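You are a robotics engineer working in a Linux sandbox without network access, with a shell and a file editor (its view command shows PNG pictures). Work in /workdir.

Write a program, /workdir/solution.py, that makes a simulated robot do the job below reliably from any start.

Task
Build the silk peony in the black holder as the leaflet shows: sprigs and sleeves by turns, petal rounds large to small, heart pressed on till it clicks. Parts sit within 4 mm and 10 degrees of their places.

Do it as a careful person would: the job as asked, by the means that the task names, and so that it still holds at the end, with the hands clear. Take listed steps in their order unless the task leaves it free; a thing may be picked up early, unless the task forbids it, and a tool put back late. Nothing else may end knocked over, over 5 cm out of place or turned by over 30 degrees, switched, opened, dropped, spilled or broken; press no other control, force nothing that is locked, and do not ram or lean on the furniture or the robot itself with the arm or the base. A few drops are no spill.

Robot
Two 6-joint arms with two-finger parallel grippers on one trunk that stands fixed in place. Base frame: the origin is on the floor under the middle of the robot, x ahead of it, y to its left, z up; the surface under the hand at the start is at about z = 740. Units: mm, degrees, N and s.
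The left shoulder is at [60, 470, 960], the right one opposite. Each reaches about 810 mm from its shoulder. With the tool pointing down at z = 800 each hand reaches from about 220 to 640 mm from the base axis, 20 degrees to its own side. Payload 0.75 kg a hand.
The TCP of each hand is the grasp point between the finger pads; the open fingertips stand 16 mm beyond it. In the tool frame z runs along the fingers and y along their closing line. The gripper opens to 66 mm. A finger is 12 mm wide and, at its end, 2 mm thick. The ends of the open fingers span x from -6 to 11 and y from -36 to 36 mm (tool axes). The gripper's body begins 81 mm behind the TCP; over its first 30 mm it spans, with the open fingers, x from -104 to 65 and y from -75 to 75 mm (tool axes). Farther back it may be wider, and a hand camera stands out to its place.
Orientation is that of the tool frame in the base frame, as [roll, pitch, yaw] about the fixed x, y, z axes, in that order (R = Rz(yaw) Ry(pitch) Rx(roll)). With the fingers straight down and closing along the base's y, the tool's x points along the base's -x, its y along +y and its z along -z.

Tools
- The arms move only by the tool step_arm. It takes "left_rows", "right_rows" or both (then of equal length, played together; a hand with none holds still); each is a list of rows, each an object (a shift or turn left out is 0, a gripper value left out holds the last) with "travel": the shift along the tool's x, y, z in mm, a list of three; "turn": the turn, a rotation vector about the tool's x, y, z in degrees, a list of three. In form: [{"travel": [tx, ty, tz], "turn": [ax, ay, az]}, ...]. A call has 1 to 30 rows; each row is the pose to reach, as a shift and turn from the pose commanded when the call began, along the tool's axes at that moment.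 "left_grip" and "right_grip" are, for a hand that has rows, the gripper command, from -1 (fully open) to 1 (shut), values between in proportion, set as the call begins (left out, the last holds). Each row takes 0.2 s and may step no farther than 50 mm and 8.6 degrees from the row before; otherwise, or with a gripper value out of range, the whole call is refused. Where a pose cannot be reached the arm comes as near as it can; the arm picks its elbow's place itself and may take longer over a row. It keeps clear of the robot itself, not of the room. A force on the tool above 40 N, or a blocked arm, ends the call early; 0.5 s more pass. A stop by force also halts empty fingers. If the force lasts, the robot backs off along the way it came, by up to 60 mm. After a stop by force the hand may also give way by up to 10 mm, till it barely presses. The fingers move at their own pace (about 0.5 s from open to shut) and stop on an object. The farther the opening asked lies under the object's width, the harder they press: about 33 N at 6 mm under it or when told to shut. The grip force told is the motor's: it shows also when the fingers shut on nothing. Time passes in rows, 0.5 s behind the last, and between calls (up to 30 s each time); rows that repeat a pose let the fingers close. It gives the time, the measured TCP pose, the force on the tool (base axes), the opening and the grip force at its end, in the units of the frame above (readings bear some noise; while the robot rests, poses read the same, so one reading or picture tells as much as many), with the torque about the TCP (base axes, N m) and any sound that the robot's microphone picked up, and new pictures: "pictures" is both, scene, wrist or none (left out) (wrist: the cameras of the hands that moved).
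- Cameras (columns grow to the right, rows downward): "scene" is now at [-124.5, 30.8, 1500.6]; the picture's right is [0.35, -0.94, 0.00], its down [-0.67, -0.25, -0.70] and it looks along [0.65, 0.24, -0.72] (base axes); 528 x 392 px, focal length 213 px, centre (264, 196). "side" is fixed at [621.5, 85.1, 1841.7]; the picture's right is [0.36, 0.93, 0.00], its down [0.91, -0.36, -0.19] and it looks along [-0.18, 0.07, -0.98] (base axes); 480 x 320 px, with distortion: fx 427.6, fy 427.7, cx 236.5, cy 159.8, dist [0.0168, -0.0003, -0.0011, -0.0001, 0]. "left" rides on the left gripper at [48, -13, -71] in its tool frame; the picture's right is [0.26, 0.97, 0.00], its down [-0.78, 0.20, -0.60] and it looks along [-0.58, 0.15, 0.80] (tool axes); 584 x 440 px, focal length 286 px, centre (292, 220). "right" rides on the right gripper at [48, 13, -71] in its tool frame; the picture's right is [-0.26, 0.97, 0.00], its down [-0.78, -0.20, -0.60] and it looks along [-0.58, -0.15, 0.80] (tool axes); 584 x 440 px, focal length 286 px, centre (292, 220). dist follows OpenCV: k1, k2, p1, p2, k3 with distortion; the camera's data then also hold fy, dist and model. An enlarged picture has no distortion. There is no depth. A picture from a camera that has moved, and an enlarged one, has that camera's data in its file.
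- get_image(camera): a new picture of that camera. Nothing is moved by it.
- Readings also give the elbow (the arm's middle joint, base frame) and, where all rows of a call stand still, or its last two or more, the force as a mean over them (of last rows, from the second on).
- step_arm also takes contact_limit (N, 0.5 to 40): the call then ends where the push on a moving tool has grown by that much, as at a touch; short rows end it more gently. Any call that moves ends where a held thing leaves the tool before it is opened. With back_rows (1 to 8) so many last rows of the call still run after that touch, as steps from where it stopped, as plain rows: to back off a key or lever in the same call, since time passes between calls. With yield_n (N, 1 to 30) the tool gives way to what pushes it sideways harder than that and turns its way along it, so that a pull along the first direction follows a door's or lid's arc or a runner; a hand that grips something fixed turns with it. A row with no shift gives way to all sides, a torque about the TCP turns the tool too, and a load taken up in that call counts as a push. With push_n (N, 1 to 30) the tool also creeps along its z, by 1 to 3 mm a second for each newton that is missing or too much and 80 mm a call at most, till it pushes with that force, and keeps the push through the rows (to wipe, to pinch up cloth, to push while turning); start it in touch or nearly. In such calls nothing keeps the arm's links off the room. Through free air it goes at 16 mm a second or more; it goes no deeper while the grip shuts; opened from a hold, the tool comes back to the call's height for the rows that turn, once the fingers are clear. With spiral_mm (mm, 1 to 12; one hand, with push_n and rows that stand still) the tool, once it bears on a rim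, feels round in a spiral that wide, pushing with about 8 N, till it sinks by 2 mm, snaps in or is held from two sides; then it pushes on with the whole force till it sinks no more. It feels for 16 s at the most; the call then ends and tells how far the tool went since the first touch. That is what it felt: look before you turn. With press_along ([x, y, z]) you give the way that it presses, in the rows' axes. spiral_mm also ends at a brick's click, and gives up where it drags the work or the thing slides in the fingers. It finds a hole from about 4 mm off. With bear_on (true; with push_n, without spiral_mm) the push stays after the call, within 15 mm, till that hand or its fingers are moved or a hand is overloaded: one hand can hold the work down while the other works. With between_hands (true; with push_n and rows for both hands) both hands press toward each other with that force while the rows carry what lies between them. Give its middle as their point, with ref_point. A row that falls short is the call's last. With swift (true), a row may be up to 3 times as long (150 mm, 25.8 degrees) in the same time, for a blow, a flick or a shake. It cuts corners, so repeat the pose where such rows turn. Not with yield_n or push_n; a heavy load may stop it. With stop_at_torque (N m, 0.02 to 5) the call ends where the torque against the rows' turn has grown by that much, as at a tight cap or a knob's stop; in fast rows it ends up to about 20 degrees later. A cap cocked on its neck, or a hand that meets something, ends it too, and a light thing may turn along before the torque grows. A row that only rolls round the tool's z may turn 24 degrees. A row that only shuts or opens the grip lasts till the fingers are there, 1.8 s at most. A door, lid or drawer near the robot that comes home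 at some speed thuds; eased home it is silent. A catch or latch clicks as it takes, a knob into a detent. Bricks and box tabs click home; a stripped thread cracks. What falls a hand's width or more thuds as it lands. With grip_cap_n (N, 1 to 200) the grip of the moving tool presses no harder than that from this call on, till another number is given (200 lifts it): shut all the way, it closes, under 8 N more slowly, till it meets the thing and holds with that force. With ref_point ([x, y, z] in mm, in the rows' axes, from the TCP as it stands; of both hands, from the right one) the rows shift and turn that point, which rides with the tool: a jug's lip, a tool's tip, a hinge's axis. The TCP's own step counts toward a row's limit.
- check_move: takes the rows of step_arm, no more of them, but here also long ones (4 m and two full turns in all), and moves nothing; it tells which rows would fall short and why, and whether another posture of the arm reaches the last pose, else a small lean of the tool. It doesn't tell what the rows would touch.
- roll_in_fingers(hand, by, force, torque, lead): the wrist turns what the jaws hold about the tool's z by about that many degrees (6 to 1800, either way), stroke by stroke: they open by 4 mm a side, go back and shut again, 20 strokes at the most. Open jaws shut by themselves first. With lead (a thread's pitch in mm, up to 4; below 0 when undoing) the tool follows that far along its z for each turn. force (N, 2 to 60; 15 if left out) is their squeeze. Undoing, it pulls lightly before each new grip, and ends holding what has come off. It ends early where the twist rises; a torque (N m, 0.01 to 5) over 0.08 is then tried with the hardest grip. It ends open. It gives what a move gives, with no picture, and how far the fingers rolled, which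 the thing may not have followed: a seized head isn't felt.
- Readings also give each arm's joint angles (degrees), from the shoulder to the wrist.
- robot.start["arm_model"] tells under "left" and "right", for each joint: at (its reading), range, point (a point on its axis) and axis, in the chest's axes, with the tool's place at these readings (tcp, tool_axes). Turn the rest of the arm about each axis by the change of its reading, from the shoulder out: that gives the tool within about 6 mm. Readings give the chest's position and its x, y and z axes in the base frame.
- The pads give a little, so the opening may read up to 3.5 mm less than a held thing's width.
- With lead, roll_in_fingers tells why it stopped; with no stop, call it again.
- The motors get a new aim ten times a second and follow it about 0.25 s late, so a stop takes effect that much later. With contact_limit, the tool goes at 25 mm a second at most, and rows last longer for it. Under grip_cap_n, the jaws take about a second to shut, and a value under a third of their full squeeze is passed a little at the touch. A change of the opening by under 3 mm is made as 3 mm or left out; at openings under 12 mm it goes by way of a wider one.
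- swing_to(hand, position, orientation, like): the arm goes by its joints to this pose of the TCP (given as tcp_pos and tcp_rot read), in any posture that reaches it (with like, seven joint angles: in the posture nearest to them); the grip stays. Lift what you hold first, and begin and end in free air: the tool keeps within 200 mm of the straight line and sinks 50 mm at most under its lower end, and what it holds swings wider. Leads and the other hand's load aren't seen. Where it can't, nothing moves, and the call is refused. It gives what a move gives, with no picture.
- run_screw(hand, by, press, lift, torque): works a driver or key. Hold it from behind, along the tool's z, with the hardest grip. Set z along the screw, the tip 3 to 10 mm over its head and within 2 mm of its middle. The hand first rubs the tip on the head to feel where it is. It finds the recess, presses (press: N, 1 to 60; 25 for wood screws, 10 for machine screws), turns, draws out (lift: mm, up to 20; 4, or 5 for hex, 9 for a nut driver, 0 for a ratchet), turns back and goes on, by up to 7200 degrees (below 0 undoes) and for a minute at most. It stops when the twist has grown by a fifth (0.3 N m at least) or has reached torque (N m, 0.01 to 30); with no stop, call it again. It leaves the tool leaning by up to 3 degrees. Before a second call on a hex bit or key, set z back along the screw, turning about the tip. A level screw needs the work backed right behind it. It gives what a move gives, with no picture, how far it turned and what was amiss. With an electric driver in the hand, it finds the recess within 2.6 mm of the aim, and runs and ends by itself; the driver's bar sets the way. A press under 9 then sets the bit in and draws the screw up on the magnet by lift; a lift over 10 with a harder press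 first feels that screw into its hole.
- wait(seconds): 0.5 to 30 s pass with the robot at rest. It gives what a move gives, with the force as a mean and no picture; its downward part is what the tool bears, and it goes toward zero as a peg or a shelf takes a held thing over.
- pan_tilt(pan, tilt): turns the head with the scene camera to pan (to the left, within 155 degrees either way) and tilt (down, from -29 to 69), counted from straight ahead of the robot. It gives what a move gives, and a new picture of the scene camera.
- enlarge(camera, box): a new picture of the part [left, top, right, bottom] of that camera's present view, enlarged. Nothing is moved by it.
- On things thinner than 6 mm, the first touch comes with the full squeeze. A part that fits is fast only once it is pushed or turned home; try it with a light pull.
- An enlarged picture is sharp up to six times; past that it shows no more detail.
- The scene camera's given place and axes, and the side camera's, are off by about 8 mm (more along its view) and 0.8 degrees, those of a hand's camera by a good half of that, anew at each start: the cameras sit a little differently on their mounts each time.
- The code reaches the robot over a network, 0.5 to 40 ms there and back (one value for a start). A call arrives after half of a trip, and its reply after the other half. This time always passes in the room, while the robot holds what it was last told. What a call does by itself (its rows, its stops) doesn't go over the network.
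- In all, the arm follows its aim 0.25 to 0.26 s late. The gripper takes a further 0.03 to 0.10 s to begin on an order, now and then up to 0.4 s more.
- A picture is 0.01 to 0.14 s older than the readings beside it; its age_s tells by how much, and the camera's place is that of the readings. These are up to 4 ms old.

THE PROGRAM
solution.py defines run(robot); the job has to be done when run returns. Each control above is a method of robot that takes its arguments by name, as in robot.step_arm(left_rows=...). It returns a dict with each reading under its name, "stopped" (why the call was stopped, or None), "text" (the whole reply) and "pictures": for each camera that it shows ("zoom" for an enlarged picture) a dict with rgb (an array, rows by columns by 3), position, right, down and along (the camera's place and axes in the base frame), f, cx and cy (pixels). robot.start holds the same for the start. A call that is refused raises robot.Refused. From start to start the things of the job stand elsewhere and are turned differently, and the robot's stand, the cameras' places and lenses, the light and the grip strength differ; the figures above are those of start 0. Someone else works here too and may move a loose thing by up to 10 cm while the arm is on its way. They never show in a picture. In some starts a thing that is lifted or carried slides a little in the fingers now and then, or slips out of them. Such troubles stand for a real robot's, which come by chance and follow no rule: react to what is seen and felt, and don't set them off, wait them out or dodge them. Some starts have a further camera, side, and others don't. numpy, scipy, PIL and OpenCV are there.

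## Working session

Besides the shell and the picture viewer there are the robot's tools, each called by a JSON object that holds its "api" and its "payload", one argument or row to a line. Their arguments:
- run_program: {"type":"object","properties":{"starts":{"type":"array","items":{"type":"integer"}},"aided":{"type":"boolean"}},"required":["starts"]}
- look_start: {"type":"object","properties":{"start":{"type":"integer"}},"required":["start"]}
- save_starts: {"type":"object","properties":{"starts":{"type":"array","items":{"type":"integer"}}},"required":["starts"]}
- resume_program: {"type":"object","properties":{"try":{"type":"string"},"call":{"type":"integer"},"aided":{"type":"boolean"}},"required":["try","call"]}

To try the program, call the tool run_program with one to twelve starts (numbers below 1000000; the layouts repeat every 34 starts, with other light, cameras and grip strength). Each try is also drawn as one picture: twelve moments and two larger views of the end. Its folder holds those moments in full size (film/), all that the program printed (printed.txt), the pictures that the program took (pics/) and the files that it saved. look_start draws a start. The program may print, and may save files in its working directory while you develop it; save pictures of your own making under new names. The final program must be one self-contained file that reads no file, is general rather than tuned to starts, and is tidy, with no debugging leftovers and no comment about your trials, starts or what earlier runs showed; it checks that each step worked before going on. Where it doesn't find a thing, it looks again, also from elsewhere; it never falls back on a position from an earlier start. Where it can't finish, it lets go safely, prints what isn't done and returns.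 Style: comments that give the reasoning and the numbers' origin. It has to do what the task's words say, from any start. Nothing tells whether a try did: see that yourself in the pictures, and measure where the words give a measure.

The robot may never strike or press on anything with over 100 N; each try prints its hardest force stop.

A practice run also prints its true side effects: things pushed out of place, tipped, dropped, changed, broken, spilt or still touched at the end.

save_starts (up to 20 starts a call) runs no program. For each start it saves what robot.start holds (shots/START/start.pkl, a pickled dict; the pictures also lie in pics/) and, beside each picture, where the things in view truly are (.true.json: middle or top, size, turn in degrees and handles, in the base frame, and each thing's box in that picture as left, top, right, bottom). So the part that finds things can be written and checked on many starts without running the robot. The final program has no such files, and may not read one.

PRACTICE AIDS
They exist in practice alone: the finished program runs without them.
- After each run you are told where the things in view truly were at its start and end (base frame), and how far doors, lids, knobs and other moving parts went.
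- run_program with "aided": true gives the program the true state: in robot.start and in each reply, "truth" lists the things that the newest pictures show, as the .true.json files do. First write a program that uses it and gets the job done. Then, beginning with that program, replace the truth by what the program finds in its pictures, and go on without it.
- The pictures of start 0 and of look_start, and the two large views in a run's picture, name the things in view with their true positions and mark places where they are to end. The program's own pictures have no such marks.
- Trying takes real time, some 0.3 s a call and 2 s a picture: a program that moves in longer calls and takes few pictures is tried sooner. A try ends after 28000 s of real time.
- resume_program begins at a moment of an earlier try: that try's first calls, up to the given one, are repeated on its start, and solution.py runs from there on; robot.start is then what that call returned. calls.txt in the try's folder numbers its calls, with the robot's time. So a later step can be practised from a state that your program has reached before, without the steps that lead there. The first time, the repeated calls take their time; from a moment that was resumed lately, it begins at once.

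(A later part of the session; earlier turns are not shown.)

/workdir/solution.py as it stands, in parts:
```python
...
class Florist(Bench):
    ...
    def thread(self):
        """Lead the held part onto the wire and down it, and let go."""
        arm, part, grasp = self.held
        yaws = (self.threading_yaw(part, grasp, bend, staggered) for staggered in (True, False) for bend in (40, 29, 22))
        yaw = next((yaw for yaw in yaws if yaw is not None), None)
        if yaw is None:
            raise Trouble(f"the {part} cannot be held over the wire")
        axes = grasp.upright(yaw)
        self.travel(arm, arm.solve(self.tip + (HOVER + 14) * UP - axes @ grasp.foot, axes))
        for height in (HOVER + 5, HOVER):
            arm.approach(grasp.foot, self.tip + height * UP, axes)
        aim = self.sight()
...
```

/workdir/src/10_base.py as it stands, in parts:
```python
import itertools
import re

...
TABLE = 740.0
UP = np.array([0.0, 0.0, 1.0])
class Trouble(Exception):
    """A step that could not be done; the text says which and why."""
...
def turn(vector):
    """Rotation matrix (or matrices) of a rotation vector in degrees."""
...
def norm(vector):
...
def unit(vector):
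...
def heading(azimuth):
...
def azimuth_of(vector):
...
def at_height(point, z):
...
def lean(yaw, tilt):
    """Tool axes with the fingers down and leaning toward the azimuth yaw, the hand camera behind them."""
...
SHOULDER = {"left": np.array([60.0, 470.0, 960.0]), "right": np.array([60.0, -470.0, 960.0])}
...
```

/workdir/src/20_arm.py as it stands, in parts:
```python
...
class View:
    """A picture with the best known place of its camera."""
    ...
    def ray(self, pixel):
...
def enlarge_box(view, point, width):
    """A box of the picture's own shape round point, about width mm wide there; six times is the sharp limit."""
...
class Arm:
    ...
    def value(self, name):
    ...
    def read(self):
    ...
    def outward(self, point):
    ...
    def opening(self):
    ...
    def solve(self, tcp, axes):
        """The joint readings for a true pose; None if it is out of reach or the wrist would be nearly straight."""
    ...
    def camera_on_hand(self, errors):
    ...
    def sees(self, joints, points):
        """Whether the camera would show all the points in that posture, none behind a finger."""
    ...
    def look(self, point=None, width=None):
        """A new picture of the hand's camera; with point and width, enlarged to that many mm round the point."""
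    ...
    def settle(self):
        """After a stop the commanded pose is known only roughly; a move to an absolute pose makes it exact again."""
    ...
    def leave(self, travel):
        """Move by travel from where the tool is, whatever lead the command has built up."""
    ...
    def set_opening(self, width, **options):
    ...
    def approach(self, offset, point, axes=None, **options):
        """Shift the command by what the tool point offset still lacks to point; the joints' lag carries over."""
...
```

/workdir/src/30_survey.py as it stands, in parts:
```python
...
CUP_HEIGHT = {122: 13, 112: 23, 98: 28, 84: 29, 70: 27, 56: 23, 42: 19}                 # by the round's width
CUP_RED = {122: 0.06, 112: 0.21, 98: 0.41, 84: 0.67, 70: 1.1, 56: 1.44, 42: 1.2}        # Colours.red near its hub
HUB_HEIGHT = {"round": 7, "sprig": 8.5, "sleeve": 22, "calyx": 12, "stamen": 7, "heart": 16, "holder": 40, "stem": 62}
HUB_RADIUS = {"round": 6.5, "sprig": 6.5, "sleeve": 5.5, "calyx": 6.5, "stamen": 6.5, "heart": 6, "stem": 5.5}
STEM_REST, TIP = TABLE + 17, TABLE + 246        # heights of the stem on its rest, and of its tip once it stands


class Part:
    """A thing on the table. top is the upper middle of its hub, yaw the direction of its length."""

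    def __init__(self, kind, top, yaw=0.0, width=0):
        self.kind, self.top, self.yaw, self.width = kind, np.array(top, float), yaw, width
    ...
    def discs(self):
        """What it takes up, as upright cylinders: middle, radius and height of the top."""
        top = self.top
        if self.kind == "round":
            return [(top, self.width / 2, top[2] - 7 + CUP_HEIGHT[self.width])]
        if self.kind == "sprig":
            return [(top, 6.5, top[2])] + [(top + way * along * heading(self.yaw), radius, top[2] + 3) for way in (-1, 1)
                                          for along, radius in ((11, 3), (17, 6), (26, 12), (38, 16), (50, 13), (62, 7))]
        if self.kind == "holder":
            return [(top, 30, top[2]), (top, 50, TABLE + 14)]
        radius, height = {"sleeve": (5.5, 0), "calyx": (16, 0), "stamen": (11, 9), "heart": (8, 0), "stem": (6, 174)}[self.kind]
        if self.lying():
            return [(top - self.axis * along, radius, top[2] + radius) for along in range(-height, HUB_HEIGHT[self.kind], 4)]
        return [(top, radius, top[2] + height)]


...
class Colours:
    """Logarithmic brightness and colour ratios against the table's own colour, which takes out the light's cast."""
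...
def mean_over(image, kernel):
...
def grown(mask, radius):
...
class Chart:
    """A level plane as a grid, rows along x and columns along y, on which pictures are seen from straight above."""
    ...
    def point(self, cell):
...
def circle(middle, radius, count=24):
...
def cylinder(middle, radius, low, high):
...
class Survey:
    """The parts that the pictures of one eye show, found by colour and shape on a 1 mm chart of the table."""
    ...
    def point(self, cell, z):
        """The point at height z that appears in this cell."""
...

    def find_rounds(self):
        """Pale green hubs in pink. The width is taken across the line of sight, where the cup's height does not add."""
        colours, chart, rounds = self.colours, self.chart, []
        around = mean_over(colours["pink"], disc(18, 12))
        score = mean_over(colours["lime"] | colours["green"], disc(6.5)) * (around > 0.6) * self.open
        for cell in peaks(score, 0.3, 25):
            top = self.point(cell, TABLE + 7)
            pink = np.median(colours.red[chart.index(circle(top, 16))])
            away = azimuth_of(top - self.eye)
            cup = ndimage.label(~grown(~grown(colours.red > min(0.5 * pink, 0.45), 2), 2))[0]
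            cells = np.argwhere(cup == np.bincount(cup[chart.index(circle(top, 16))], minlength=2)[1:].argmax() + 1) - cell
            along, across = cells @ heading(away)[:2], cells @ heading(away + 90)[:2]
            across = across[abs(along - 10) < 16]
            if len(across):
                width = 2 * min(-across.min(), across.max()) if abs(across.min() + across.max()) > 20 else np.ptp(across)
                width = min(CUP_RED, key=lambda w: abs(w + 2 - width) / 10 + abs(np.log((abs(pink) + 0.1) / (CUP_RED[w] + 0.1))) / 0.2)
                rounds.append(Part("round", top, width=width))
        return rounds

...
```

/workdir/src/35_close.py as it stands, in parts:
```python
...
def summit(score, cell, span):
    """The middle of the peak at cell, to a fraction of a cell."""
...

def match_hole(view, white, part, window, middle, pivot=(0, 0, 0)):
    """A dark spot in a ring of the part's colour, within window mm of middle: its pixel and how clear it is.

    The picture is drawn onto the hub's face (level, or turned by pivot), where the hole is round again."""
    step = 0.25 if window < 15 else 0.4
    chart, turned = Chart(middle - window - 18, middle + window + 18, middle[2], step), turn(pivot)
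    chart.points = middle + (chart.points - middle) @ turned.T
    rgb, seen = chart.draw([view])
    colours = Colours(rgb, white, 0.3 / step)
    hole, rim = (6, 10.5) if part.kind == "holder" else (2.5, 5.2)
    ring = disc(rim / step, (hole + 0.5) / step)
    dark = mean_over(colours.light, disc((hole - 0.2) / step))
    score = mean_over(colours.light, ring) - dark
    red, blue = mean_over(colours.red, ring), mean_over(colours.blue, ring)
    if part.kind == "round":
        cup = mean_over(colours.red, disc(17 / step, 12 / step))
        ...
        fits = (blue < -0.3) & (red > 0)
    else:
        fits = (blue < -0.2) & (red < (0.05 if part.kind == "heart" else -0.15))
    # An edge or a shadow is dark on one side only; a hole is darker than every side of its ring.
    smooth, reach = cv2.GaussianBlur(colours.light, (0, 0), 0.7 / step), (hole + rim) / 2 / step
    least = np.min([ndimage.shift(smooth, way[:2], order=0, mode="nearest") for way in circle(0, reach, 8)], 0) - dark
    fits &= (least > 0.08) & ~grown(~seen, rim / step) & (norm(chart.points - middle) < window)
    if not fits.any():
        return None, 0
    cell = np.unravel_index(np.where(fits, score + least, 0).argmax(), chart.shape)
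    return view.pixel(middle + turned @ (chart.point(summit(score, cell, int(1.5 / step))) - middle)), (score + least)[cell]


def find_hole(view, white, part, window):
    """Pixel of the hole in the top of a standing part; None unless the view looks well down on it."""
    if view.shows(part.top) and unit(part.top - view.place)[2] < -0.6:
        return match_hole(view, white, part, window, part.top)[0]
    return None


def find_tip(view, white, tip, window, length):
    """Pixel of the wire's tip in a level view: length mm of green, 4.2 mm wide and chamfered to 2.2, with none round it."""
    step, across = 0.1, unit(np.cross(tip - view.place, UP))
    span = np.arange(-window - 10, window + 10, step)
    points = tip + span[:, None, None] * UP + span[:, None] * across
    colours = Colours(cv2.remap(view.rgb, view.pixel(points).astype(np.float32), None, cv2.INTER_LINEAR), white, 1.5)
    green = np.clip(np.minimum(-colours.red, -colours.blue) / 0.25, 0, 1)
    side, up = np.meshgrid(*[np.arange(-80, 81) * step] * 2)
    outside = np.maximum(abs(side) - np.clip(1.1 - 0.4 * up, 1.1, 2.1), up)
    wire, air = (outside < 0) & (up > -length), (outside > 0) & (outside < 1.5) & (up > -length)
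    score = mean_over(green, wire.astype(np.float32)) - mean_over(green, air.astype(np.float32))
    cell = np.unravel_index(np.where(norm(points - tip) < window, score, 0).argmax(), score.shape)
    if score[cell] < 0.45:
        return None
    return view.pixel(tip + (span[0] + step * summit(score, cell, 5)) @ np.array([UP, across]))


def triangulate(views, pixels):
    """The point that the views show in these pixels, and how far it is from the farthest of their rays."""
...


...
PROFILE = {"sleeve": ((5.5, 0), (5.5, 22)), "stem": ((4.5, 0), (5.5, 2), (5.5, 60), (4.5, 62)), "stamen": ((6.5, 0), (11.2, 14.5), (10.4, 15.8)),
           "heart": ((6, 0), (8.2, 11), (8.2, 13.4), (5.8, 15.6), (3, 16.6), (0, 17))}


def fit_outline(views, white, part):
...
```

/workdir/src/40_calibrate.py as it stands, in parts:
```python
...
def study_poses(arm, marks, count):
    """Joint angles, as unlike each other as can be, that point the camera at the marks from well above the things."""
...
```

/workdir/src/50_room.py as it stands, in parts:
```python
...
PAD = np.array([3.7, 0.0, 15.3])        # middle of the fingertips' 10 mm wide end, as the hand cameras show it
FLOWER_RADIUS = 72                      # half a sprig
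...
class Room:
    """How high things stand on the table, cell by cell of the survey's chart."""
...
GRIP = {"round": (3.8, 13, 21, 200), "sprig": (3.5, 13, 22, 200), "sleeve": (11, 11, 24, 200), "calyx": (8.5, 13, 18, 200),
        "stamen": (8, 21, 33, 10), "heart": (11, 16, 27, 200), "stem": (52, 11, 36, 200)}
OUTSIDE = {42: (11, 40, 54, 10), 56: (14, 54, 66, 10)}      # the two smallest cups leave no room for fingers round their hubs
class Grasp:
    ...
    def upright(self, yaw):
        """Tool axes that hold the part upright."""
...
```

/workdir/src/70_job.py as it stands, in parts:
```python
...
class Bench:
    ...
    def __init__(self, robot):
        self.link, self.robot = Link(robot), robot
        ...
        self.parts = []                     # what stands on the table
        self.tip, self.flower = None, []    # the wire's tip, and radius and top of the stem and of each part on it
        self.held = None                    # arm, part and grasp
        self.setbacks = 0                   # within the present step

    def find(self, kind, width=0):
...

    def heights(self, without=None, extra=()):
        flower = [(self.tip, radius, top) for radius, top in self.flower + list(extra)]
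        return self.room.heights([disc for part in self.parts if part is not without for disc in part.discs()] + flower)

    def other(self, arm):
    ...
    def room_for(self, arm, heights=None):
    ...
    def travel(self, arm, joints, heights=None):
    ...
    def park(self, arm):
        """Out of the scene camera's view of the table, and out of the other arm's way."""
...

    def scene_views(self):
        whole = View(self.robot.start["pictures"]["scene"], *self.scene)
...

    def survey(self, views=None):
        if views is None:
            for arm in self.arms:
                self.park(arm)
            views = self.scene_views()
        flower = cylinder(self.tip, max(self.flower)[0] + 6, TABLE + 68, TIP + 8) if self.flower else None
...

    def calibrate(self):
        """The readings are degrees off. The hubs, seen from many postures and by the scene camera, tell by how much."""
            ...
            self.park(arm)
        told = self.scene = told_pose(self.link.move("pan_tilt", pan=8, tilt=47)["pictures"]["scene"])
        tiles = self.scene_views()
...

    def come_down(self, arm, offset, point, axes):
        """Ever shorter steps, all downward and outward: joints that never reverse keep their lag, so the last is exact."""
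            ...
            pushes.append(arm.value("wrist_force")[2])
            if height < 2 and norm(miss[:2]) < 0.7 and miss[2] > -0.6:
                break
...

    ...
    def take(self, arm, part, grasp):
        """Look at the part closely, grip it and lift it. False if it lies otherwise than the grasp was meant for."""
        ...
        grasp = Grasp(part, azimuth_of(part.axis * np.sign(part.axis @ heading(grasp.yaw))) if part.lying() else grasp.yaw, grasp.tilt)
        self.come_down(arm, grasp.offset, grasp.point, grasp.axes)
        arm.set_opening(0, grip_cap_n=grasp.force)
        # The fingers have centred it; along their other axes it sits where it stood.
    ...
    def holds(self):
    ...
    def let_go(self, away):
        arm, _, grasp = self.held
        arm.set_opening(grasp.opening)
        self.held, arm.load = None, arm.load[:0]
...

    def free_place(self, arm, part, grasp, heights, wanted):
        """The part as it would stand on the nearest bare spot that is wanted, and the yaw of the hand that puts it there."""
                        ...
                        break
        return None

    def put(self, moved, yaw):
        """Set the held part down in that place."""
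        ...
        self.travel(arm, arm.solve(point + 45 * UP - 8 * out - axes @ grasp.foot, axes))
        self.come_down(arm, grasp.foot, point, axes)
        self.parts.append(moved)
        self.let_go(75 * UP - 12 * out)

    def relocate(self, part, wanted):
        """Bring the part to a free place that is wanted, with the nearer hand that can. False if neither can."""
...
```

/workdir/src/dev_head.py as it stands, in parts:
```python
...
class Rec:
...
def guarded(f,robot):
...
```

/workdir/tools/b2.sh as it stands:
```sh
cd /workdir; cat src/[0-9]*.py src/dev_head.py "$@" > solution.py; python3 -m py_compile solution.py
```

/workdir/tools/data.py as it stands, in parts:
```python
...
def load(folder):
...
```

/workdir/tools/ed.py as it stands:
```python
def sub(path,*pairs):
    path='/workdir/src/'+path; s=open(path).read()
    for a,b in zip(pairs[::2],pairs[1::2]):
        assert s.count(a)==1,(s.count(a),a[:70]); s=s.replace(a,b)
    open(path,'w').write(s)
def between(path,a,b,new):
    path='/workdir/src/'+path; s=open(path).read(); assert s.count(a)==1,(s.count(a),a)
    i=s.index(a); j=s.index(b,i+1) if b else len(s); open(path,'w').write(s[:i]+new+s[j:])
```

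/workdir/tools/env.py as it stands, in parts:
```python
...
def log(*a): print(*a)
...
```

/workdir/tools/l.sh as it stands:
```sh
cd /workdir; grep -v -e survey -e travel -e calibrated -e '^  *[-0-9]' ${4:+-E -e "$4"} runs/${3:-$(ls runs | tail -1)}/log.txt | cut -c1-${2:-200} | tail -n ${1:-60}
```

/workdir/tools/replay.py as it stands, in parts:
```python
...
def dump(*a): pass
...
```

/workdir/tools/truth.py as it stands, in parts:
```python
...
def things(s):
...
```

View /workdir/view/a.png

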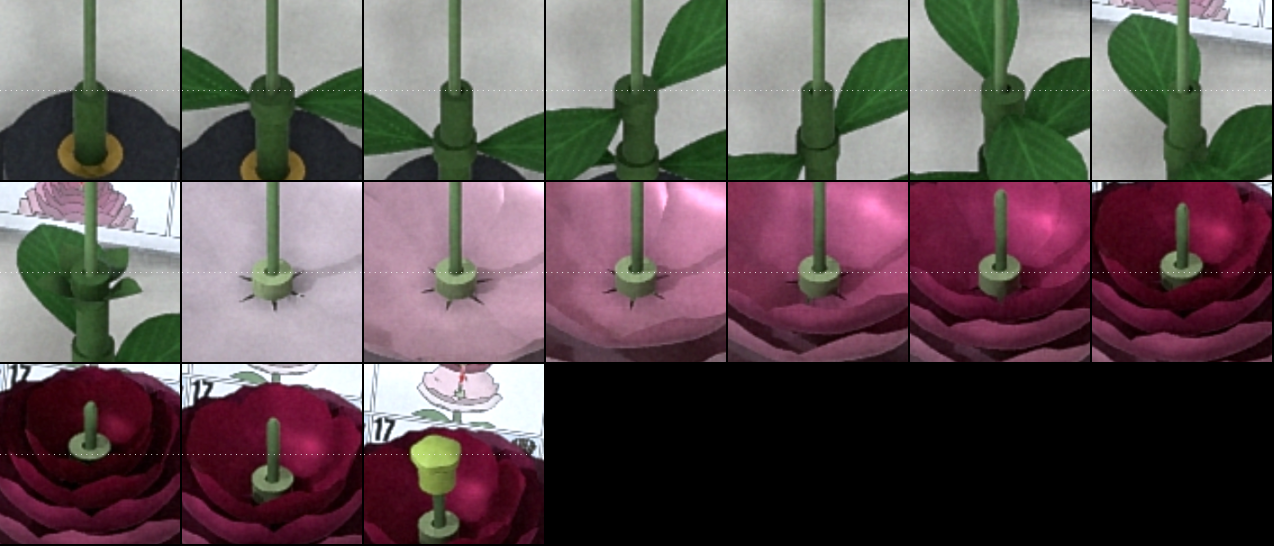

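```bash
cd /workdir && cp -r src /tmp/src_039 && cat > /tmp/e.py <<'EOF'
exec(open('/workdir/tools/ed.py').read())
sub('10_base.py','import itertools\n','import copy\nimport itertools\n')
sub('30_survey.py','{"round": 7, "sprig": 8.5,','{"round": 7.5, "sprig": 8.5,',
'top[2] - 7 + CUP_HEIGHT','top[2] - HUB_HEIGHT["round"] + CUP_HEIGHT',
'top = self.point(cell, TABLE + 7)\n','top = self.point(cell, TABLE + HUB_HEIGHT["round"])\n',
'''and of its tip once it stands
''','''and of its tip once it stands

# The leaflet's steps, as kind and width, and the height of the topmost hub after each. The stem's thick foot ends at 72 mm.
STEPS = ([("stem", 0)] + [("sprig", 0), ("sleeve", 0)] * 3 + [("calyx", 0)] + [("round", width) for width in CUP_HEIGHT]
         + [("stamen", 0), ("heart", 0)])
SEATS = TABLE + 72 + np.cumsum([0] + [HUB_HEIGHT[kind] for kind, _ in STEPS[1:]])
''')
between('35_close.py','def find_tip(','def triangulate','''def find_end(view, white, end, window, profile, length):
    """Pixel of the end of an upright green rod of that profile: length mm of it must be green, and nothing round it."""
    step, sight = 0.1, end - view.place
    span, across = np.arange(-window - 10, window + 10, step), unit(np.cross(sight, UP))
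    points = end + span[:, None, None] * UP + span[:, None] * across
    colours = Colours(cv2.remap(view.rgb, view.pixel(points).astype(np.float32), None, cv2.INTER_LINEAR), white, 1.5)
    green = np.clip(np.minimum(-colours.red, -colours.blue) / 0.25, 0, 1)
    squash = np.array([1, sight[2] / norm(sight[:2])])      # how a level circle appears on this upright plane
    outline = np.concatenate([circle(0, radius)[:, :2] * squash + [0, height] for radius, height in profile])
    rod = cv2.fillConvexPoly(np.zeros((161, 161), np.uint8), cv2.convexHull(np.rint(80 + outline / step).astype(np.int32)), 1) > 0
    near = abs(np.arange(-80, 81) * step)[:, None] < length
    score = mean_over(green, np.float32(rod & near)) - mean_over(green, np.float32(grown(rod, 1.5 / step) & ~rod & near))
    cell = np.unravel_index(np.where(norm(points - end) < window, score, 0).argmax(), score.shape)
    if score[cell] < 0.45:
        return None
    return view.pixel(end + (span[0] + step * summit(score, cell, 5)) @ np.array([UP, across]))


''')
sub('35_close.py',''', middle, pivot=(0, 0, 0)):
    """A dark spot in a ring of the part's colour, within window mm of middle: its pixel and how clear it is.

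    The picture is drawn onto the hub's face (level, or turned by pivot), where the hole is round again."""''',''', middle):
    """Pixel of a dark spot in a ring of the part's colour, within window mm of middle; None if there is none.

    The picture is drawn onto the hub's level face, where the hole is round again."""''',
'''    chart, turned = Chart(middle - window - 18, middle + window + 18, middle[2], step), turn(pivot)
    chart.points = middle + (chart.points - middle) @ turned.T
''','''    chart = Chart(middle - window - 18, middle + window + 18, middle[2], step)
''','return None, 0\n','return None\n',
'view.pixel(middle + turned @ (chart.point(summit(score, cell, int(1.5 / step))) - middle)), (score + least)[cell]','view.pixel(chart.point(summit(score, cell, int(1.5 / step))))',
'window, part.top)[0]','window, part.top)',
'''(3, 16.6), (0, 17))}
''','''(3, 16.6), (0, 17))}
WIRE = ((1.1, 0), (2.1, -2.5), (2.1, -20))      # counted from its tip
''')
sub('50_room.py','"stamen": (8, 21, 33, 10)','"stamen": (10, 21, 30, 10)')
sub('70_job.py',
'''        self.tip, self.flower = None, []    # the wire's tip, and radius and top of the stem and of each part on it
''','''        self.tip, self.done = None, 0       # the wire's tip, and how many of the steps are done
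''',
'''    def heights(self, without=None, extra=()):
        flower = [(self.tip, radius, top) for radius, top in self.flower + list(extra)]
        return self.room.heights([disc for part in self.parts if part is not without for disc in part.discs()] + flower)
''','''    def flower(self):
        """What the stem and the parts on it take up, as in Part.discs. A sprig may point any way."""
        discs = [(self.tip, 8, TIP + 10)] if self.done else []
        for (kind, width), seat in list(zip(STEPS, SEATS))[1:self.done]:
            _, radius, top = Part(kind, seat * UP, width=width).discs()[-1]
            discs.append((self.tip, FLOWER_RADIUS if kind == "sprig" else radius, top))
        return discs

    def heights(self, without=None):
        return self.room.heights([disc for part in self.parts if part is not without for disc in part.discs()] + self.flower())
''')
between('70_job.py','    def scene_views(self):','    def calibrate(self):','''    def scene_view(self, point, width):
        box = enlarge_box(View(self.robot.start["pictures"]["scene"], *self.scene), point, width)
        return View(self.robot.enlarge(camera="scene", box=box)["pictures"]["zoom"], *self.scene)

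    def scene_views(self):
        for arm in self.arms:
            self.park(arm)
        return [self.scene_view(np.array([x, y, TABLE]), 400) for y in (-290, -20, 230, 480) for x in (370, 640)]

    def flower_outline(self):
        return cylinder(self.tip, max(radius for _, radius, _ in self.flower()) + 6, TABLE + 45, TIP + 10) if self.done else None

    def survey(self, views):
        survey = Survey(views, self.white, self.flower_outline())
        hidden = [part for part in self.parts if self.done and survey.hides(part)]      # they are taken to be still there
        self.parts, self.room = survey.parts + hidden, Room(survey)
        log("survey", [(str(p), p.top.round().tolist()) for p in self.parts], len(hidden))

    def search(self, kind, width):
        """Look for such a part with the hands' cameras, all round the holder: the flower hides some table from the head."""
        marks = circle(at_height(self.tip, TABLE), 170, 8)
        for arm in self.arms:
            arm.set_opening(66)
            for joints in study_poses(arm, marks, 10):
                if not self.find(kind, width) and self.room_for(arm)(joints)[0] > 35:
                    self.travel(arm, joints)
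                    view = arm.look()
                    view.covered = arm.covered
                    seen = Survey([view], arm.white, self.flower_outline()).parts
                    log("search", [(str(p), p.top.round().tolist()) for p in seen])
                    self.parts += [part for part in seen if (part.kind, part.width) == (kind, width)]
            self.park(arm)

''')
sub('70_job.py','''        for arm in self.arms:
            self.park(arm)
        told = self.scene''','''        told = self.scene''',
'''    def come_down(self, arm, offset, point, axes):''','''    def come_down(self, arm, offset, point, axes, tolerance):''',
'''            if height < 2 and norm(miss[:2]) < 0.7 and miss[2] > -0.6:''','''            if height < 4 and miss[2] > -0.8 and norm(miss[:2]) < tolerance + max(miss[2], 0) / 3:      # each correction lets it sag''',
'''grasp.point, grasp.axes)
        arm.set_opening(0''','''grasp.point, grasp.axes, min((grasp.opening - grasp.width) / 6, 1.8))
        arm.set_opening(0''',
'''        self.come_down(arm, grasp.foot, point, axes)
        self.parts.append(moved)
''','''        self.come_down(arm, grasp.foot, point, axes, 4)
        part.top, part.yaw, part.axis = moved.top, moved.yaw, moved.axis
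        self.parts.append(part)
''','''        arm, _, grasp = self.held
        goal, out''','''        arm, part, grasp = self.held
        goal, out''')
between('70_job.py','    def relocate(self',None,'''    def relocation(self, part, wanted):
        """Arm, grasp, place and yaw that bring the part to a free place that is wanted; None if neither hand can."""
        heights = self.heights(part)
        for arm in sorted(self.arms, key=lambda arm: norm(SHOULDER[arm.side] - part.top)):
            grasp = next(self.grasps(arm, part, heights), None)
            if grasp and (place := self.free_place(arm, part, grasp, self.heights(), wanted)):
                return arm, grasp, *place
        return None

    def relocate(self, part, wanted):
        """False if there is no way. True if the part was moved, or was found to lie otherwise than was thought."""
        if plan := self.relocation(part, wanted):
            arm, grasp, moved, yaw = plan
            log("relocate", part, arm.side, part.top, moved.top, yaw)
            if self.take(arm, part, grasp):
                self.put(moved, yaw)
        return plan is not None


''')
sub('30_survey.py','''    def find_rounds(self):''','''    def hides(self, part):
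        """Whether a part that was not found would be out of sight, or partly so, where it last stood."""
        outline = self.chart.outline(cylinder(part.top, 20, TABLE, part.top[2]), self.eye)
        found = any(other.kind == part.kind and norm(other.top - part.top) < 25 for other in self.parts)
        return not found and not self.seen[outline].all()

    def find_rounds(self):''')
EOF
python3 /tmp/e.py && cat > src/80_flower.py <<'EOF'
# ---------------------------------------------------------------- the flower

HOVER = 50      # this far above the tip, a camera level with the tip sees into a hub from 14 degrees below


class Florist(Bench):
    """The left hand threads, since the holder stands on its side; the right hand's camera guides it."""

    def __init__(self, robot):
        super().__init__(robot)
        self.ring = None                # top of the holder's bore
        self.leaves = None              # direction of the last sprig's leaves
        self.last_entry = None          # aim and tool axes with which the last part met the tip

    def mouth(self):
        """Where the next part has to go in."""
        return self.tip if self.done else self.ring

    def rims(self):
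        """Height of the highest thing on the wire."""
        return max([top for _, _, top in self.flower()[1:]], default=SEATS[0])

    def depth(self, part, grasp):
        """How far the part is led in; it slides the rest."""
        if part.kind == "stem":         # the fingers stay 28 mm over the holder
            return 24
        if grasp.width > 15:            # fingers outside the part would wedge in the cup below as they open: 8 mm over its rim
            return TIP - self.rims() + (PAD - grasp.foot) @ grasp.up - 8
        return min(TIP - SEATS[self.done - 1] - 4, 85)      # the wire stays 10 mm off the gripper's body

    def threading_yaw(self, part, grasp, bend, staggered):
        """A yaw at which the left hand can lead the part in, its elbow and wrist bent by that much at least."""
        out = azimuth_of(self.left.outward(self.tip))
        yaws = out + np.array(sorted(range(-180, 180, 15), key=abs))
        if part.kind == "sprig" and staggered and self.leaves is not None:      # the leaflet turns each sprig by 60 degrees
            yaws = grasp.yaw + self.leaves + 60 - part.yaw + np.array([0, 180])
        for yaw in yaws:
            axes = grasp.upright(yaw)
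            ends = [self.left.solve(self.mouth() + height * UP - axes @ grasp.foot, axes) for height in (HOVER + 15, 0, -self.depth(part, grasp))]
            if all(joints is not None and min(joints[2], joints[4] + 10) > bend and abs(joints[[3, 5]]).max() < 190 - bend for joints in ends):
                return yaw
        return None

    def threading_grasp(self, part, staggered=False):
        """The best way for the left hand to take the part where it stands and thread it; None if there is none."""
        grasps = list(itertools.islice(self.grasps(self.left, part, self.heights(part)), 150))
        for bend, grasp in itertools.product((42, 31), grasps):
            if self.threading_yaw(part, grasp, bend, staggered) is not None:
                return grasp
        return None

    def nearest_first(self, kind, width):
        return sorted(self.find(kind, width), key=lambda part: norm(part.top - SHOULDER["left"]))

    def prepare(self):
        """Move the parts that the growing flower would put out of reach, while the table's middle is still open."""
        turns = {}
        for done, step in enumerate(STEPS):
            turns.update({part: done for part in self.nearest_first(*step)[STEPS[:done].count(step):][:1]})
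        for part, done in reversed(turns.items()):
            later = copy.copy(self)
            later.done, later.parts = done, [other for other in self.parts if turns.get(other, done) >= done]
            if not (later.threading_grasp(part) or later.relocation(part, later.threading_grasp)):
                log("blocked", part, done)
                if not self.relocate(part, later.threading_grasp) and self.relocate(part, self.threading_grasp):
                    self.relocate(part, later.threading_grasp)      # the right hand has passed it to the left one

    def fetch(self, kind, width):
        """Get such a part into the left hand, clearing it and bringing it within reach as needed."""
        if not self.find(kind, width):
            self.search(kind, width)
        for _ in range(8):
            if not any(self.advance(part) for part in self.nearest_first(kind, width)):
                break
            if self.held:
                return
        raise Trouble(f"the {Part(kind, UP, width=width)} " + ("cannot be reached" if self.find(kind, width) else "is not in sight"))

    def advance(self, part):
        """One move toward having the part in the left hand. False if there is none."""
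        gaps = {other: min(norm((other.top - middle)[:2]) - radius for middle, radius, _ in part.discs())
                for other in self.parts if other is not part and other.kind in ("sleeve", "calyx", "stamen", "heart")}
        nearest = sorted((other for other in gaps if gaps[other] < 40), key=gaps.get)
        if part.kind == "sprig" and nearest and gaps[nearest[0]] < 9 and self.relocate(nearest[0], self.threading_grasp):
            return True                 # it may have stood on a leaf
        for staggered in (True, False) if part.kind == "sprig" else (False,):
            if grasp := self.threading_grasp(part, staggered):
                self.take(self.left, part, grasp)
                return True
            if self.relocate(part, lambda moved: self.threading_grasp(moved, staggered)):
                return True
        return any(self.relocate(other, self.threading_grasp) for other in nearest)

    def watch_poses(self):
        """Two postures of the right arm, up to 80 degrees apart, whose camera has the mouth and the part in clear view."""
        arm, room_at, mouth, found = self.right, self.room_for(self.right), self.mouth(), {}
        rise = 180 if not self.done else -12 if self.rims() < TIP - 20 else 0       # into the bore; under the hub; over the rims
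        needed = cylinder(mouth, 14, mouth[2] - 10, mouth[2] + HOVER + 8)
        for azimuth in range(10, 130, 5):
            for distance, tilt, swing in itertools.product((205, 230, 260, 300), (78, 66), (0, -12, 12, -22, 22)):
                axes = lean(azimuth + swing, tilt - np.degrees(np.arctan2(max(rise, 0), distance)))
                eye = mouth + rise * UP - distance * heading(azimuth)
                joints = arm.solve(eye - axes @ arm.camera_on_hand(arm.errors)[0], axes)
                if joints is not None and joints[4] > 20 and arm.sees(joints, needed) and room_at(joints)[0] > 30:
                    found[azimuth] = joints, distance
                    break
        pairs = [(a, b) for a, b in itertools.combinations(found, 2) if b - a >= 35]
        if not pairs:
            raise Trouble("the right hand finds no place to watch from")
        random = np.random.default_rng(self.setbacks)
        pair = min(pairs, key=lambda pair: abs(pair[1] - pair[0] - 80) + sum(found[a][1] for a in pair) / 4 + 30 * self.setbacks * random.uniform())
        log("watch", [(a, found[a][1]) for a in pair])
        return sorted((found[a][0] for a in pair), key=lambda joints: norm(joints - arm.joints()))

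    def sight(self):
        """Where the left hand has to bring its grasp's foot, for the part to meet the mouth.

        Both are in the same pictures, so the watching camera's own errors cancel."""
        _, part, grasp = self.held
        arm, mouth, views, feet, mouths, ends = self.right, self.mouth(), [], [], [], []
        arm.set_opening(66)
        for joints in self.watch_poses():
            self.travel(arm, joints)
            views.append(view := arm.look(mouth + HOVER / 2 * UP, 105))
            feet.append(foot := self.left.point(grasp.foot))        # the waiting arm creeps by a millimetre or two
            if part.kind == "stem":
                mouths.append(match_hole(view, arm.white, Part("holder", mouth), 15, mouth))
                ends.append(find_end(view, arm.white, foot, 15, PROFILE["stem"], 8))
            else:
                mouths.append(find_end(view, arm.white, mouth, 12, WIRE, np.clip(TIP - self.rims() - 1, 2.5, 6)))
                ends.append(match_hole(view, arm.white, part, 26, foot))
            dump("foot", foot, mouth, str(part))
        if any(pixel is None for pixel in mouths):
            raise Trouble(f"the place for the {part} is not in sight")
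        if any(pixel is None for pixel in ends):
            raise Trouble(f"the underside of the {part} is not in sight")
        seen, seen_miss = triangulate(views, mouths)
        for view, pixel, foot in zip(views, mouths, feet):
            view.place = seen - view.ray(pixel) * norm(seen - view.place) - foot
        offset, miss = triangulate(views, ends)
        log("sight", part, "mouth", seen - mouth, round(seen_miss, 2), "end", offset, round(miss, 2))
        if miss > 1 or seen_miss > 3:
            raise Trouble(f"the two views of the {part} disagree")
        self.tip = at_height(seen, TIP)
        if part.kind == "stem":
            self.ring = at_height(seen, mouth[2])
        return seen - offset

    def sink(self, offset, aim, by, axes=None):
        """Lower the left hand's command by so much and steer its point offset over aim. Gives what that then lacks to aim."""
        self.left.approach(offset, at_height(aim, self.left.point(offset)[2] - max(by, 0)), axes, pace=4)
        return aim - self.left.point(offset)

    def line_up(self, offset, aim, axes, tolerance):
        """Come down to just above aim, and straight over it."""
        lack = aim - self.left.point(offset)
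        for height in (34, 22, 14, 9, 6, 4):
            lack = self.sink(offset, aim, -lack[2] - height, axes if height > 10 else None)
        for count in range(14):
            if norm(lack[:2]) < tolerance and lack[2] > -3:
                break
            lack = self.sink(offset, aim, min(-lack[2] - 1.5, 0.8))
        log("above", count, lack)
        return lack

    def enter(self, foot, aim, axes):
        """Bring the foot 4 mm past aim. False if it came to rest there instead."""
        # The 2.2 mm tip finds the 5 mm hole from 1.4 mm off, as the stem finds the bore; most of that is kept for errors of sight.
        lack = self.line_up(foot, aim, axes, 0.45)
        for _ in range(int((12 - lack[2]) / 2.5) + 1):      # the joints' friction alone may hold the hand back by 7 mm
            lack = self.sink(foot, aim, 2.5)
            log("enter", lack, self.left.value("wrist_force"))
            if lack[2] > 4:
                return True
        return False

    def thread(self):
        """Lead the held stem into the holder, or the held part onto the wire, and let go."""
        arm, part, grasp = self.held
        yaws = (self.threading_yaw(part, grasp, bend, staggered) for staggered in (True, False) for bend in (40, 29, 22))
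        yaw = next((yaw for yaw in yaws if yaw is not None), None)
        if yaw is None:
            raise Trouble(f"the {part} cannot be held over its place")
        axes = grasp.upright(yaw)
        self.travel(arm, arm.solve(self.mouth() + (HOVER + 14) * UP - axes @ grasp.foot, axes))
        for height in (HOVER + 5, HOVER):
            arm.approach(grasp.foot, self.mouth() + height * UP, axes)
        aim = self.sight()
        if not self.enter(grasp.foot, aim, axes):
            arm.leave(HOVER * UP)
            raise Trouble(f"the {part} did not go in")
        depth, slope = self.depth(part, grasp), (self.ring - self.tip) / (TIP - self.ring[2]) * [1, 1, 0]     # the stem may lean
        lack = aim - arm.point(grasp.foot)
        for _ in range(int(depth / 12) + 2):
            if lack[2] < depth - 3:
                lack = self.sink(grasp.foot, aim + slope * lack[2], min(depth - lack[2] - 1, 12))
        log("led", depth, aim - arm.point(grasp.foot))
        if part.kind == "sprig":
            self.leaves = part.yaw + yaw - grasp.yaw
        self.last_entry = aim, axes
        self.done += 1
        self.let_go(30 * UP - 70 * heading(yaw) if part.kind == "stem" else (TIP + 40 - arm.point(PAD)[2]) * UP)

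    def confirm(self):
        """The scene camera must show a hub where the last part belongs, not the bare wire; else that step is undone."""
        for arm in self.arms:
            self.park(arm)
        done, view = self.done, self.scene_view(at_height(self.tip, SEATS[self.done - 1]), 140)
        dump("portrait", Rec.n, self.scene, self.white, self.tip, self.ring, SEATS[self.done - 1])
        blue = Colours(view.rgb, self.white).blue
        while self.done:
            top = self.ring + (self.tip - self.ring) * (SEATS[self.done - 1] - self.ring[2]) / (TIP - self.ring[2])
            line = top + np.arange(-12, 12, 0.5)[:, None] * unit(np.cross(top - view.place, UP))
            width = 0.5 * (ndimage.map_coordinates(blue, view.pixel(line).T[::-1], order=1) < -0.12).sum()
            log("confirm", STEPS[self.done - 1], width)
            if width > 8:               # hubs are green or gold and 11 mm wide or more, the wire is 4; all round them has more blue
                break
            self.done -= 1
        if self.done < done:
            raise Trouble(f"the {STEPS[self.done][0]} is not in its place")

    def press(self):
        """The heart slides on by 7 mm of its 11. Shut fingers push it the rest, harder and harder, till it clicks."""
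        arm, (aim, axes) = self.left, self.last_entry
        corner = PAD + [np.clip(-30 * axes[2, 0], -4.5, 4.5), 0, 0]      # the lowest edge of the leaning fingertips
        aim = aim + (HUB_HEIGHT["heart"] - 6) * UP
        arm.set_opening(0, grip_cap_n=200)
        self.travel(arm, arm.solve(aim + HOVER * UP - axes @ corner, axes))
        self.line_up(corner, aim, axes, 0.8)
        for count in range(30):
            lack = self.sink(corner, aim, 2.5)
            log("press", lack, arm.value("wrist_force"), arm.command[0][2] - arm.read()[0][2])
            clicked = "click" in self.link.reply["text"]
            if clicked or lack[2] > 10 or norm(arm.value("wrist_force")) > 37:      # it has slid off, or the robot would stop
                break
        arm.leave(HOVER * UP)
        if not clicked:
            raise Trouble("the heart did not click")

    def set_down(self):
        """Put what a hand holds on the nearest free place."""
        arm, part, grasp = self.held
        place = self.free_place(arm, part, grasp, self.heights(), lambda moved: True)
        if place is None:
            raise Trouble(f"there is no place to put the {part} down")
        self.put(*place)

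    def recover(self):
        """Get the hands clear and see anew how things stand."""
        for arm in self.arms:
            if not (self.holds() and arm is self.held[0]):
                arm.load = arm.load[:0]
                if arm.opening() < 15:
                    arm.set_opening(22)
            if arm.point(PAD)[2] < TABLE + 60:
                arm.leave(75 * UP)
            elif self.done and norm((arm.point(PAD) - self.tip)[:2]) < 40 and arm.point(PAD)[2] < TIP + 40:
                arm.leave((TIP + 55 - arm.point(PAD)[2]) * UP)      # up along the wire
            arm.settle()
        if not self.holds():
            self.held = None
        self.survey(self.scene_views())
        if self.held and (self.held[0] is self.right or self.setbacks % 2 == 0):        # a new grip may do better
            self.set_down()

    def step(self):
        if not self.done:
            if not self.find("holder"):
                raise Trouble("the holder is not in sight")
            self.ring = self.find("holder")[0].top
            self.tip = at_height(self.ring, TIP)
        if not self.held:
            if not self.done:
                self.prepare()
            self.fetch(*STEPS[self.done])
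        self.thread()
        self.confirm()

    def attempt(self, action):
        """Up to five tries, each after a new look at things."""
        for self.setbacks in range(5):
            try:
                if self.setbacks:
                    self.recover()
                return action()
            except (Trouble, self.robot.Refused) as trouble:
                log("TROUBLE", trouble)
                last = trouble
        raise Trouble(last)
EOF
cat > dev/f1.py <<'EOF'
def main(robot):
    B=Florist(robot)
    B.calibrate()
    while B.done<len(STEPS): B.attempt(B.step)
    B.attempt(B.press); B.confirm()
    log('DONE')
def run(robot): guarded(main,robot)
EOF
cat > dev/f3.py <<'EOF'
def main(robot):
    B=Florist(robot)
    B.calibrate()
    B.prepare=lambda:None
    B.attempt(B.step)
    log('DONE')
def run(robot): guarded(main,robot)
EOF
cat > tools/tend.py <<'EOF'
exec(open('/workdir/tools/env.py').read())
run=sys.argv[1]
D=load(run); pics={r[1]:r[3] for r in D if r[0] in('enlarge','get_image')}
for r in D:
    if r[0]=='view': last=r
    if r[0]=='foot':
        v=View(list(pics[last[1]]['pictures'].values())[0],last[3],last[4])
        p=find_end(v,last[5],r[2],12,WIRE,2.5 if r[3] in('heart','stamen') else 6); q=find_tip(v,last[5],r[2],12,2.5 if r[3] in('heart','stamen') else 6)
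        print(r[3],None if p is None else (p-q).round(1),end='; ')
EOF
sed -n '/^def find_tip/,/^def triang/p' /tmp/src_039/35_close.py | head -n -1 > /tmp/ft.py; sed -i '1a exec(open("/tmp/ft.py").read())' tools/tend.py; python3 tools/tend.py 039_start5; sh tools/b2.sh dev/f3.py
```

```text
sprig [-0.2 -0.7]; sprig [-0.3 -1.1]; sleeve [-0.2 -0.6]; sleeve [-0.3 -1. ]; sprig [-0.2 -0.7]; sprig [-0.2 -0.9]; sleeve [-0.2 -0.9]; sleeve [-0.3 -1. ]; sprig [-0.2 -0.7]; sprig [-0.3 -0.9]; sleeve [-0.2 -0.7]; sleeve [-0.2 -0.6]; calyx [-0.1 -0.5]; calyx [-0.3 -1. ]; 122 mm petal round [-0.2 -0.7]; 122 mm petal round [-0.2 -0.6]; 112 mm petal round [-0.2 -0.7]; 112 mm petal round [-0.3 -1. ]; 98 mm petal round [-0.2 -0.7]; 98 mm petal round [-0.1 -0.2]; 84 mm petal round [-0.2 -1. ]; 84 mm petal round [-0.2 -1. ]; 70 mm petal round [-0.2 -0.6]; 70 mm petal round [-0.1 -0.2]; 56 mm petal round [-0.1 -0.4]; 56 mm petal round [-0.1 -0.4]; 42 mm petal round [-0.1 -0.2]; 42 mm petal round [-0.1 -0.4]; stamen [-0.1 -0.4]; stamen [-0.1 -0.4]; heart [-0.1 -0.5]; heart [-0.1 -0.3]; 
```

```bash
cd /workdir && python3 - <<'EOF'
exec(open('/workdir/tools/ed.py').read())
sub('80_flower.py','''            self.held = None
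        self.survey(''','''            self.held = None
        if self.done:
            self.confirm()
        self.survey(''')
EOF
sh tools/b2.sh dev/f3.py
```

```text
(no output)
```

{"api": "run_program", "payload": {
  "starts": [4,2,13]
}}

```text
start 4: the program ran to its end; ended at 176 s after 116 calls; force stops 0; side effects: none; picture: runs/040_start4/film.png
truly, at the start (base frame, mm): stem holder middle [424.0, 68.0, 760.0], turned 2.0 degrees; flower stem middle [297.0, 224.0, 757.0], turned 177.0 degrees; leaf sprig middle [386.0, -178.0, 746.0], turned -93.0 degrees; stem sleeve middle [320.0, 81.0, 751.0], turned 26.0 degrees; leaf sprig middle [456.0, -165.0, 746.0], turned -102.0 degrees; stem sleeve middle [264.0, -45.0, 751.0], turned 112.0 degrees; leaf sprig middle [564.0, -180.0, 746.0], turned -120.0 degrees; stem sleeve middle [343.0, -292.0, 751.0], turned 167.0 degrees; calyx middle [515.0, -287.0, 746.0], turned 101.0 degrees; petal round middle [541.0, 423.0, 747.0], turned 75.0 degrees; petal round middle [440.0, 230.0, 751.0], turned -157.0 degrees; petal round middle [351.0, 449.0, 754.0], turned 124.0 degrees; petal round middle [604.0, 208.0, 754.0], turned 1.0 degrees; petal round middle [572.0, -31.0, 753.0], turned -76.0 degrees; petal round middle [393.0, -40.0, 752.0], turned 35.0 degrees; petal round middle [537.0, 58.0, 750.0], turned 43.0 degrees
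truly, at the end (base frame, mm): stem holder middle [424.0, 68.0, 760.0], turned 2.0 degrees; flower stem middle [424.0, 68.0, 868.0], turned -87.0 degrees; leaf sprig middle [386.0, -178.0, 746.0], turned -93.0 degrees; stem sleeve middle [320.0, 81.0, 751.0], turned 26.0 degrees; leaf sprig middle [456.0, -165.0, 746.0], turned -102.0 degrees; stem sleeve middle [264.0, -45.0, 751.0], turned 112.0 degrees; leaf sprig middle [564.0, -180.0, 746.0], turned -120.0 degrees; stem sleeve middle [343.0, -292.0, 751.0], turned 167.0 degrees; calyx middle [515.0, -287.0, 746.0], turned 101.0 degrees; petal round middle [541.0, 423.0, 747.0], turned 75.0 degrees; petal round middle [440.0, 230.0, 751.0], turned -157.0 degrees; petal round middle [351.0, 449.0, 754.0], turned 124.0 degrees; petal round middle [604.0, 208.0, 754.0], turned 1.0 degrees; petal round middle [572.0, -31.0, 753.0], turned -76.0 degrees; petal round middle [393.0, -40.0, 752.0], turned 35.0 degrees; petal round middle [537.0, 58.0, 750.0], turned 43.0 degrees

start 2: the program ran to its end; ended at 167 s after 106 calls; force stops 0; side effects: none; picture: runs/040_start2/film.png
truly, at the start (base frame, mm): stem holder middle [520.0, 38.0, 760.0], turned 12.0 degrees; flower stem middle [299.0, 177.0, 757.0], turned -175.0 degrees; leaf sprig middle [395.0, -233.0, 746.0], turned -104.0 degrees; stem sleeve middle [289.0, -112.0, 759.0], turned 36.0 degrees; leaf sprig middle [464.0, -257.0, 746.0], turned -94.0 degrees; stem sleeve middle [330.0, -140.0, 745.0], turned 90.0 degrees; leaf sprig middle [530.0, -243.0, 746.0], turned -94.0 degrees; stem sleeve middle [322.0, -356.0, 751.0], turned 168.0 degrees; calyx middle [601.0, -247.0, 746.0], turned 167.0 degrees; petal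 round middle [637.0, 402.0, 747.0], turned -135.0 degrees; petal round middle [413.0, 229.0, 751.0], turned -62.0 degrees; petal round middle [399.0, 401.0, 754.0], turned 23.0 degrees; petal round middle [554.0, 214.0, 754.0], turned -7.0 degrees; petal round middle [571.0, -114.0, 753.0], turned 10.0 degrees; petal round middle [403.0, 17.0, 752.0], turned -49.0 degrees; petal round middle [450.0, -77.0, 750.0], turned 127.0 degrees
truly, at the end (base frame, mm): stem holder middle [520.0, 38.0, 760.0], turned 12.0 degrees; flower stem middle [520.0, 38.0, 868.0], turned -82.0 degrees; leaf sprig middle [395.0, -233.0, 746.0], turned -104.0 degrees; stem sleeve middle [289.0, -112.0, 759.0], turned 36.0 degrees; leaf sprig middle [464.0, -257.0, 746.0], turned -94.0 degrees; stem sleeve middle [330.0, -140.0, 745.0], turned 90.0 degrees; leaf sprig middle [530.0, -243.0, 746.0], turned -94.0 degrees; stem sleeve middle [322.0, -356.0, 751.0], turned 168.0 degrees; calyx middle [601.0, -247.0, 746.0], turned 167.0 degrees; petal round middle [637.0, 402.0, 747.0], turned -135.0 degrees; petal round middle [413.0, 229.0, 751.0], turned -62.0 degrees; petal round middle [399.0, 401.0, 754.0], turned 23.0 degrees; petal round middle [554.0, 214.0, 754.0], turned -7.0 degrees; petal round middle [571.0, -114.0, 753.0], turned 10.0 degrees; petal round middle [403.0, 17.0, 752.0], turned -49.0 degrees; petal round middle [450.0, -77.0, 750.0], turned 127.0 degrees

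start 13: the program ran to its end; ended at 41 s after 33 calls; force stops 0; side effects: none; picture: runs/040_start13/film.png
truly, at the start (base frame, mm): stem holder middle [521.0, 54.0, 760.0], turned -72.0 degrees; flower stem middle [301.0, 142.0, 757.0], turned -179.0 degrees; leaf sprig middle [395.0, -296.0, 746.0], turned -87.0 degrees; stem sleeve middle [407.0, -17.0, 751.0], turned 144.0 degrees; leaf sprig middle [462.0, -260.0, 746.0], turned -88.0 degrees; stem sleeve middle [372.0, -146.0, 751.0], turned -105.0 degrees; leaf sprig middle [618.0, -207.0, 746.0], turned -90.0 degrees; stem sleeve middle [292.0, -355.0, 751.0], turned -43.0 degrees; calyx middle [300.0, -15.0, 746.0], turned 94.0 degrees; petal round middle [560.0, 412.0, 747.0], turned 165.0 degrees; petal round middle [431.0, 226.0, 751.0], turned -74.0 degrees; petal round middle [389.0, 410.0, 754.0], turned 98.0 degrees; petal round middle [578.0, 219.0, 754.0], turned 68.0 degrees; petal round middle [558.0, -64.0, 753.0], turned -2.0 degrees; petal round middle [387.0, -82.0, 752.0], turned 39.0 degrees; petal round middle [470.0, -83.0, 750.0], turned 65.0 degrees
truly, at the end (base frame, mm): stem holder middle [521.0, 54.0, 760.0], turned -72.0 degrees; flower stem middle [301.0, 142.0, 757.0], turned -179.0 degrees; leaf sprig middle [395.0, -296.0, 746.0], turned -87.0 degrees; stem sleeve middle [407.0, -17.0, 751.0], turned 144.0 degrees; leaf sprig middle [462.0, -260.0, 746.0], turned -88.0 degrees; stem sleeve middle [372.0, -146.0, 751.0], turned -105.0 degrees; leaf sprig middle [618.0, -207.0, 746.0], turned -90.0 degrees; calyx middle [300.0, -15.0, 746.0], turned 94.0 degrees; petal round middle [560.0, 412.0, 747.0], turned 165.0 degrees; petal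 round middle [431.0, 226.0, 751.0], turned -74.0 degrees; petal round middle [389.0, 410.0, 754.0], turned 98.0 degrees; petal round middle [578.0, 219.0, 754.0], turned 68.0 degrees; petal round middle [558.0, -64.0, 753.0], turned -2.0 degrees; petal round middle [387.0, -82.0, 752.0], turned 39.0 degrees; petal round middle [470.0, -83.0, 750.0], turned 65.0 degrees; stamen ring middle [424.0, 51.0, 748.0], turned -149.0 degrees
```

```bash
cd /workdir; for s in 4 2 13; do echo == $s; sh tools/l.sh 22 190 040_start$s; done
```

```text
== 4
74 120s outline stem [298.41 280.04 762.87] [-0.07 -0.99  0.13] 0.35080941689218537
74 120s inspect stem [298.41 280.04 762.87] [-1.21 -1.69  5.87] 0.35080941689218537
80 126s down [-1.15  1.17 -0.46] [-0.05  0.02 -0.36] [3.7 3.8 4.2 5.4 4.7 4.9]
81 127s gripped stem 9.9 -93.75947163961442 -30 [-0.87  0.   -0.5 ] [49.64 -0.   35.15]
86 136s watch [(20, 205), (100, 205)]
90 146s sight stem mouth [-0.03 -0.18  0.08] 0.08 end [ 1.33 -6.28  0.18] 0.09
107 160s above 11 [-0.34 -0.09 -0.51]
108 161s enter [-0.4  -0.41  1.52] [-6.8, 5.3, 4.9]
109 162s enter [-0.17 -0.54  4.25] [-7.4, 4.8, 3.6]
111 164s led 24 [-0.02  0.15 23.44]
116 176s confirm ('stem', 0) 12.5
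116 176s DONE
== 2
74 120s outline stem [297.64 229.35 755.32] [ 0.08 -1.   -0.03] 0.43155881167702476
74 120s inspect stem [297.64 229.35 755.32] [ 0.25 -2.18 -1.68] 0.43155881167702476
80 125s down [-0.21  0.67 -0.12] [-0.26 -0.07  0.31] [3.7 5.2 3.6 5.  4.5 3.4]
81 126s gripped stem 9.6 -85.16264262984451 -30 [-0.87 -0.   -0.49] [50.11 -0.   34.49]
86 136s watch [(10, 205), (90, 205)]
90 144s sight stem mouth [-0.12  0.25  0.46] 0.07 end [ 0.33 -0.1  -0.4 ] 0.03
96 151s above 0 [ 0.07  0.19 -2.35]
97 152s enter [ 0.43 -0.17  0.18] [-9.4, 5.4, 4.0]
98 152s enter [0.15 0.09 2.1 ] [-9.2, 4.5, 4.9]
99 153s enter [ 0.23 -0.2   5.73] [-9.8, 6.5, 4.9]
101 155s led 24 [-0.23  0.2  23.66]
106 167s confirm ('stem', 0) 11.0
106 167s DONE
== 13
33 41s Traceback (most recent call last):
  File "solution.py", line 1535, in guarded
    try: f(Rec(robot))
         ~^^^^^^^^^^^^
  File "solution.py", line 1539, in main
    B.calibrate()
    ~~~~~~~~~~~^^
  File "solution.py", line 1017, in calibrate
    ~~~~~~~~~~~^^^^^^^^^^^^^
    raise Trouble(f"the {arm.side} arm has no free way")
<run_path>.Trouble: the left arm has no free way
```

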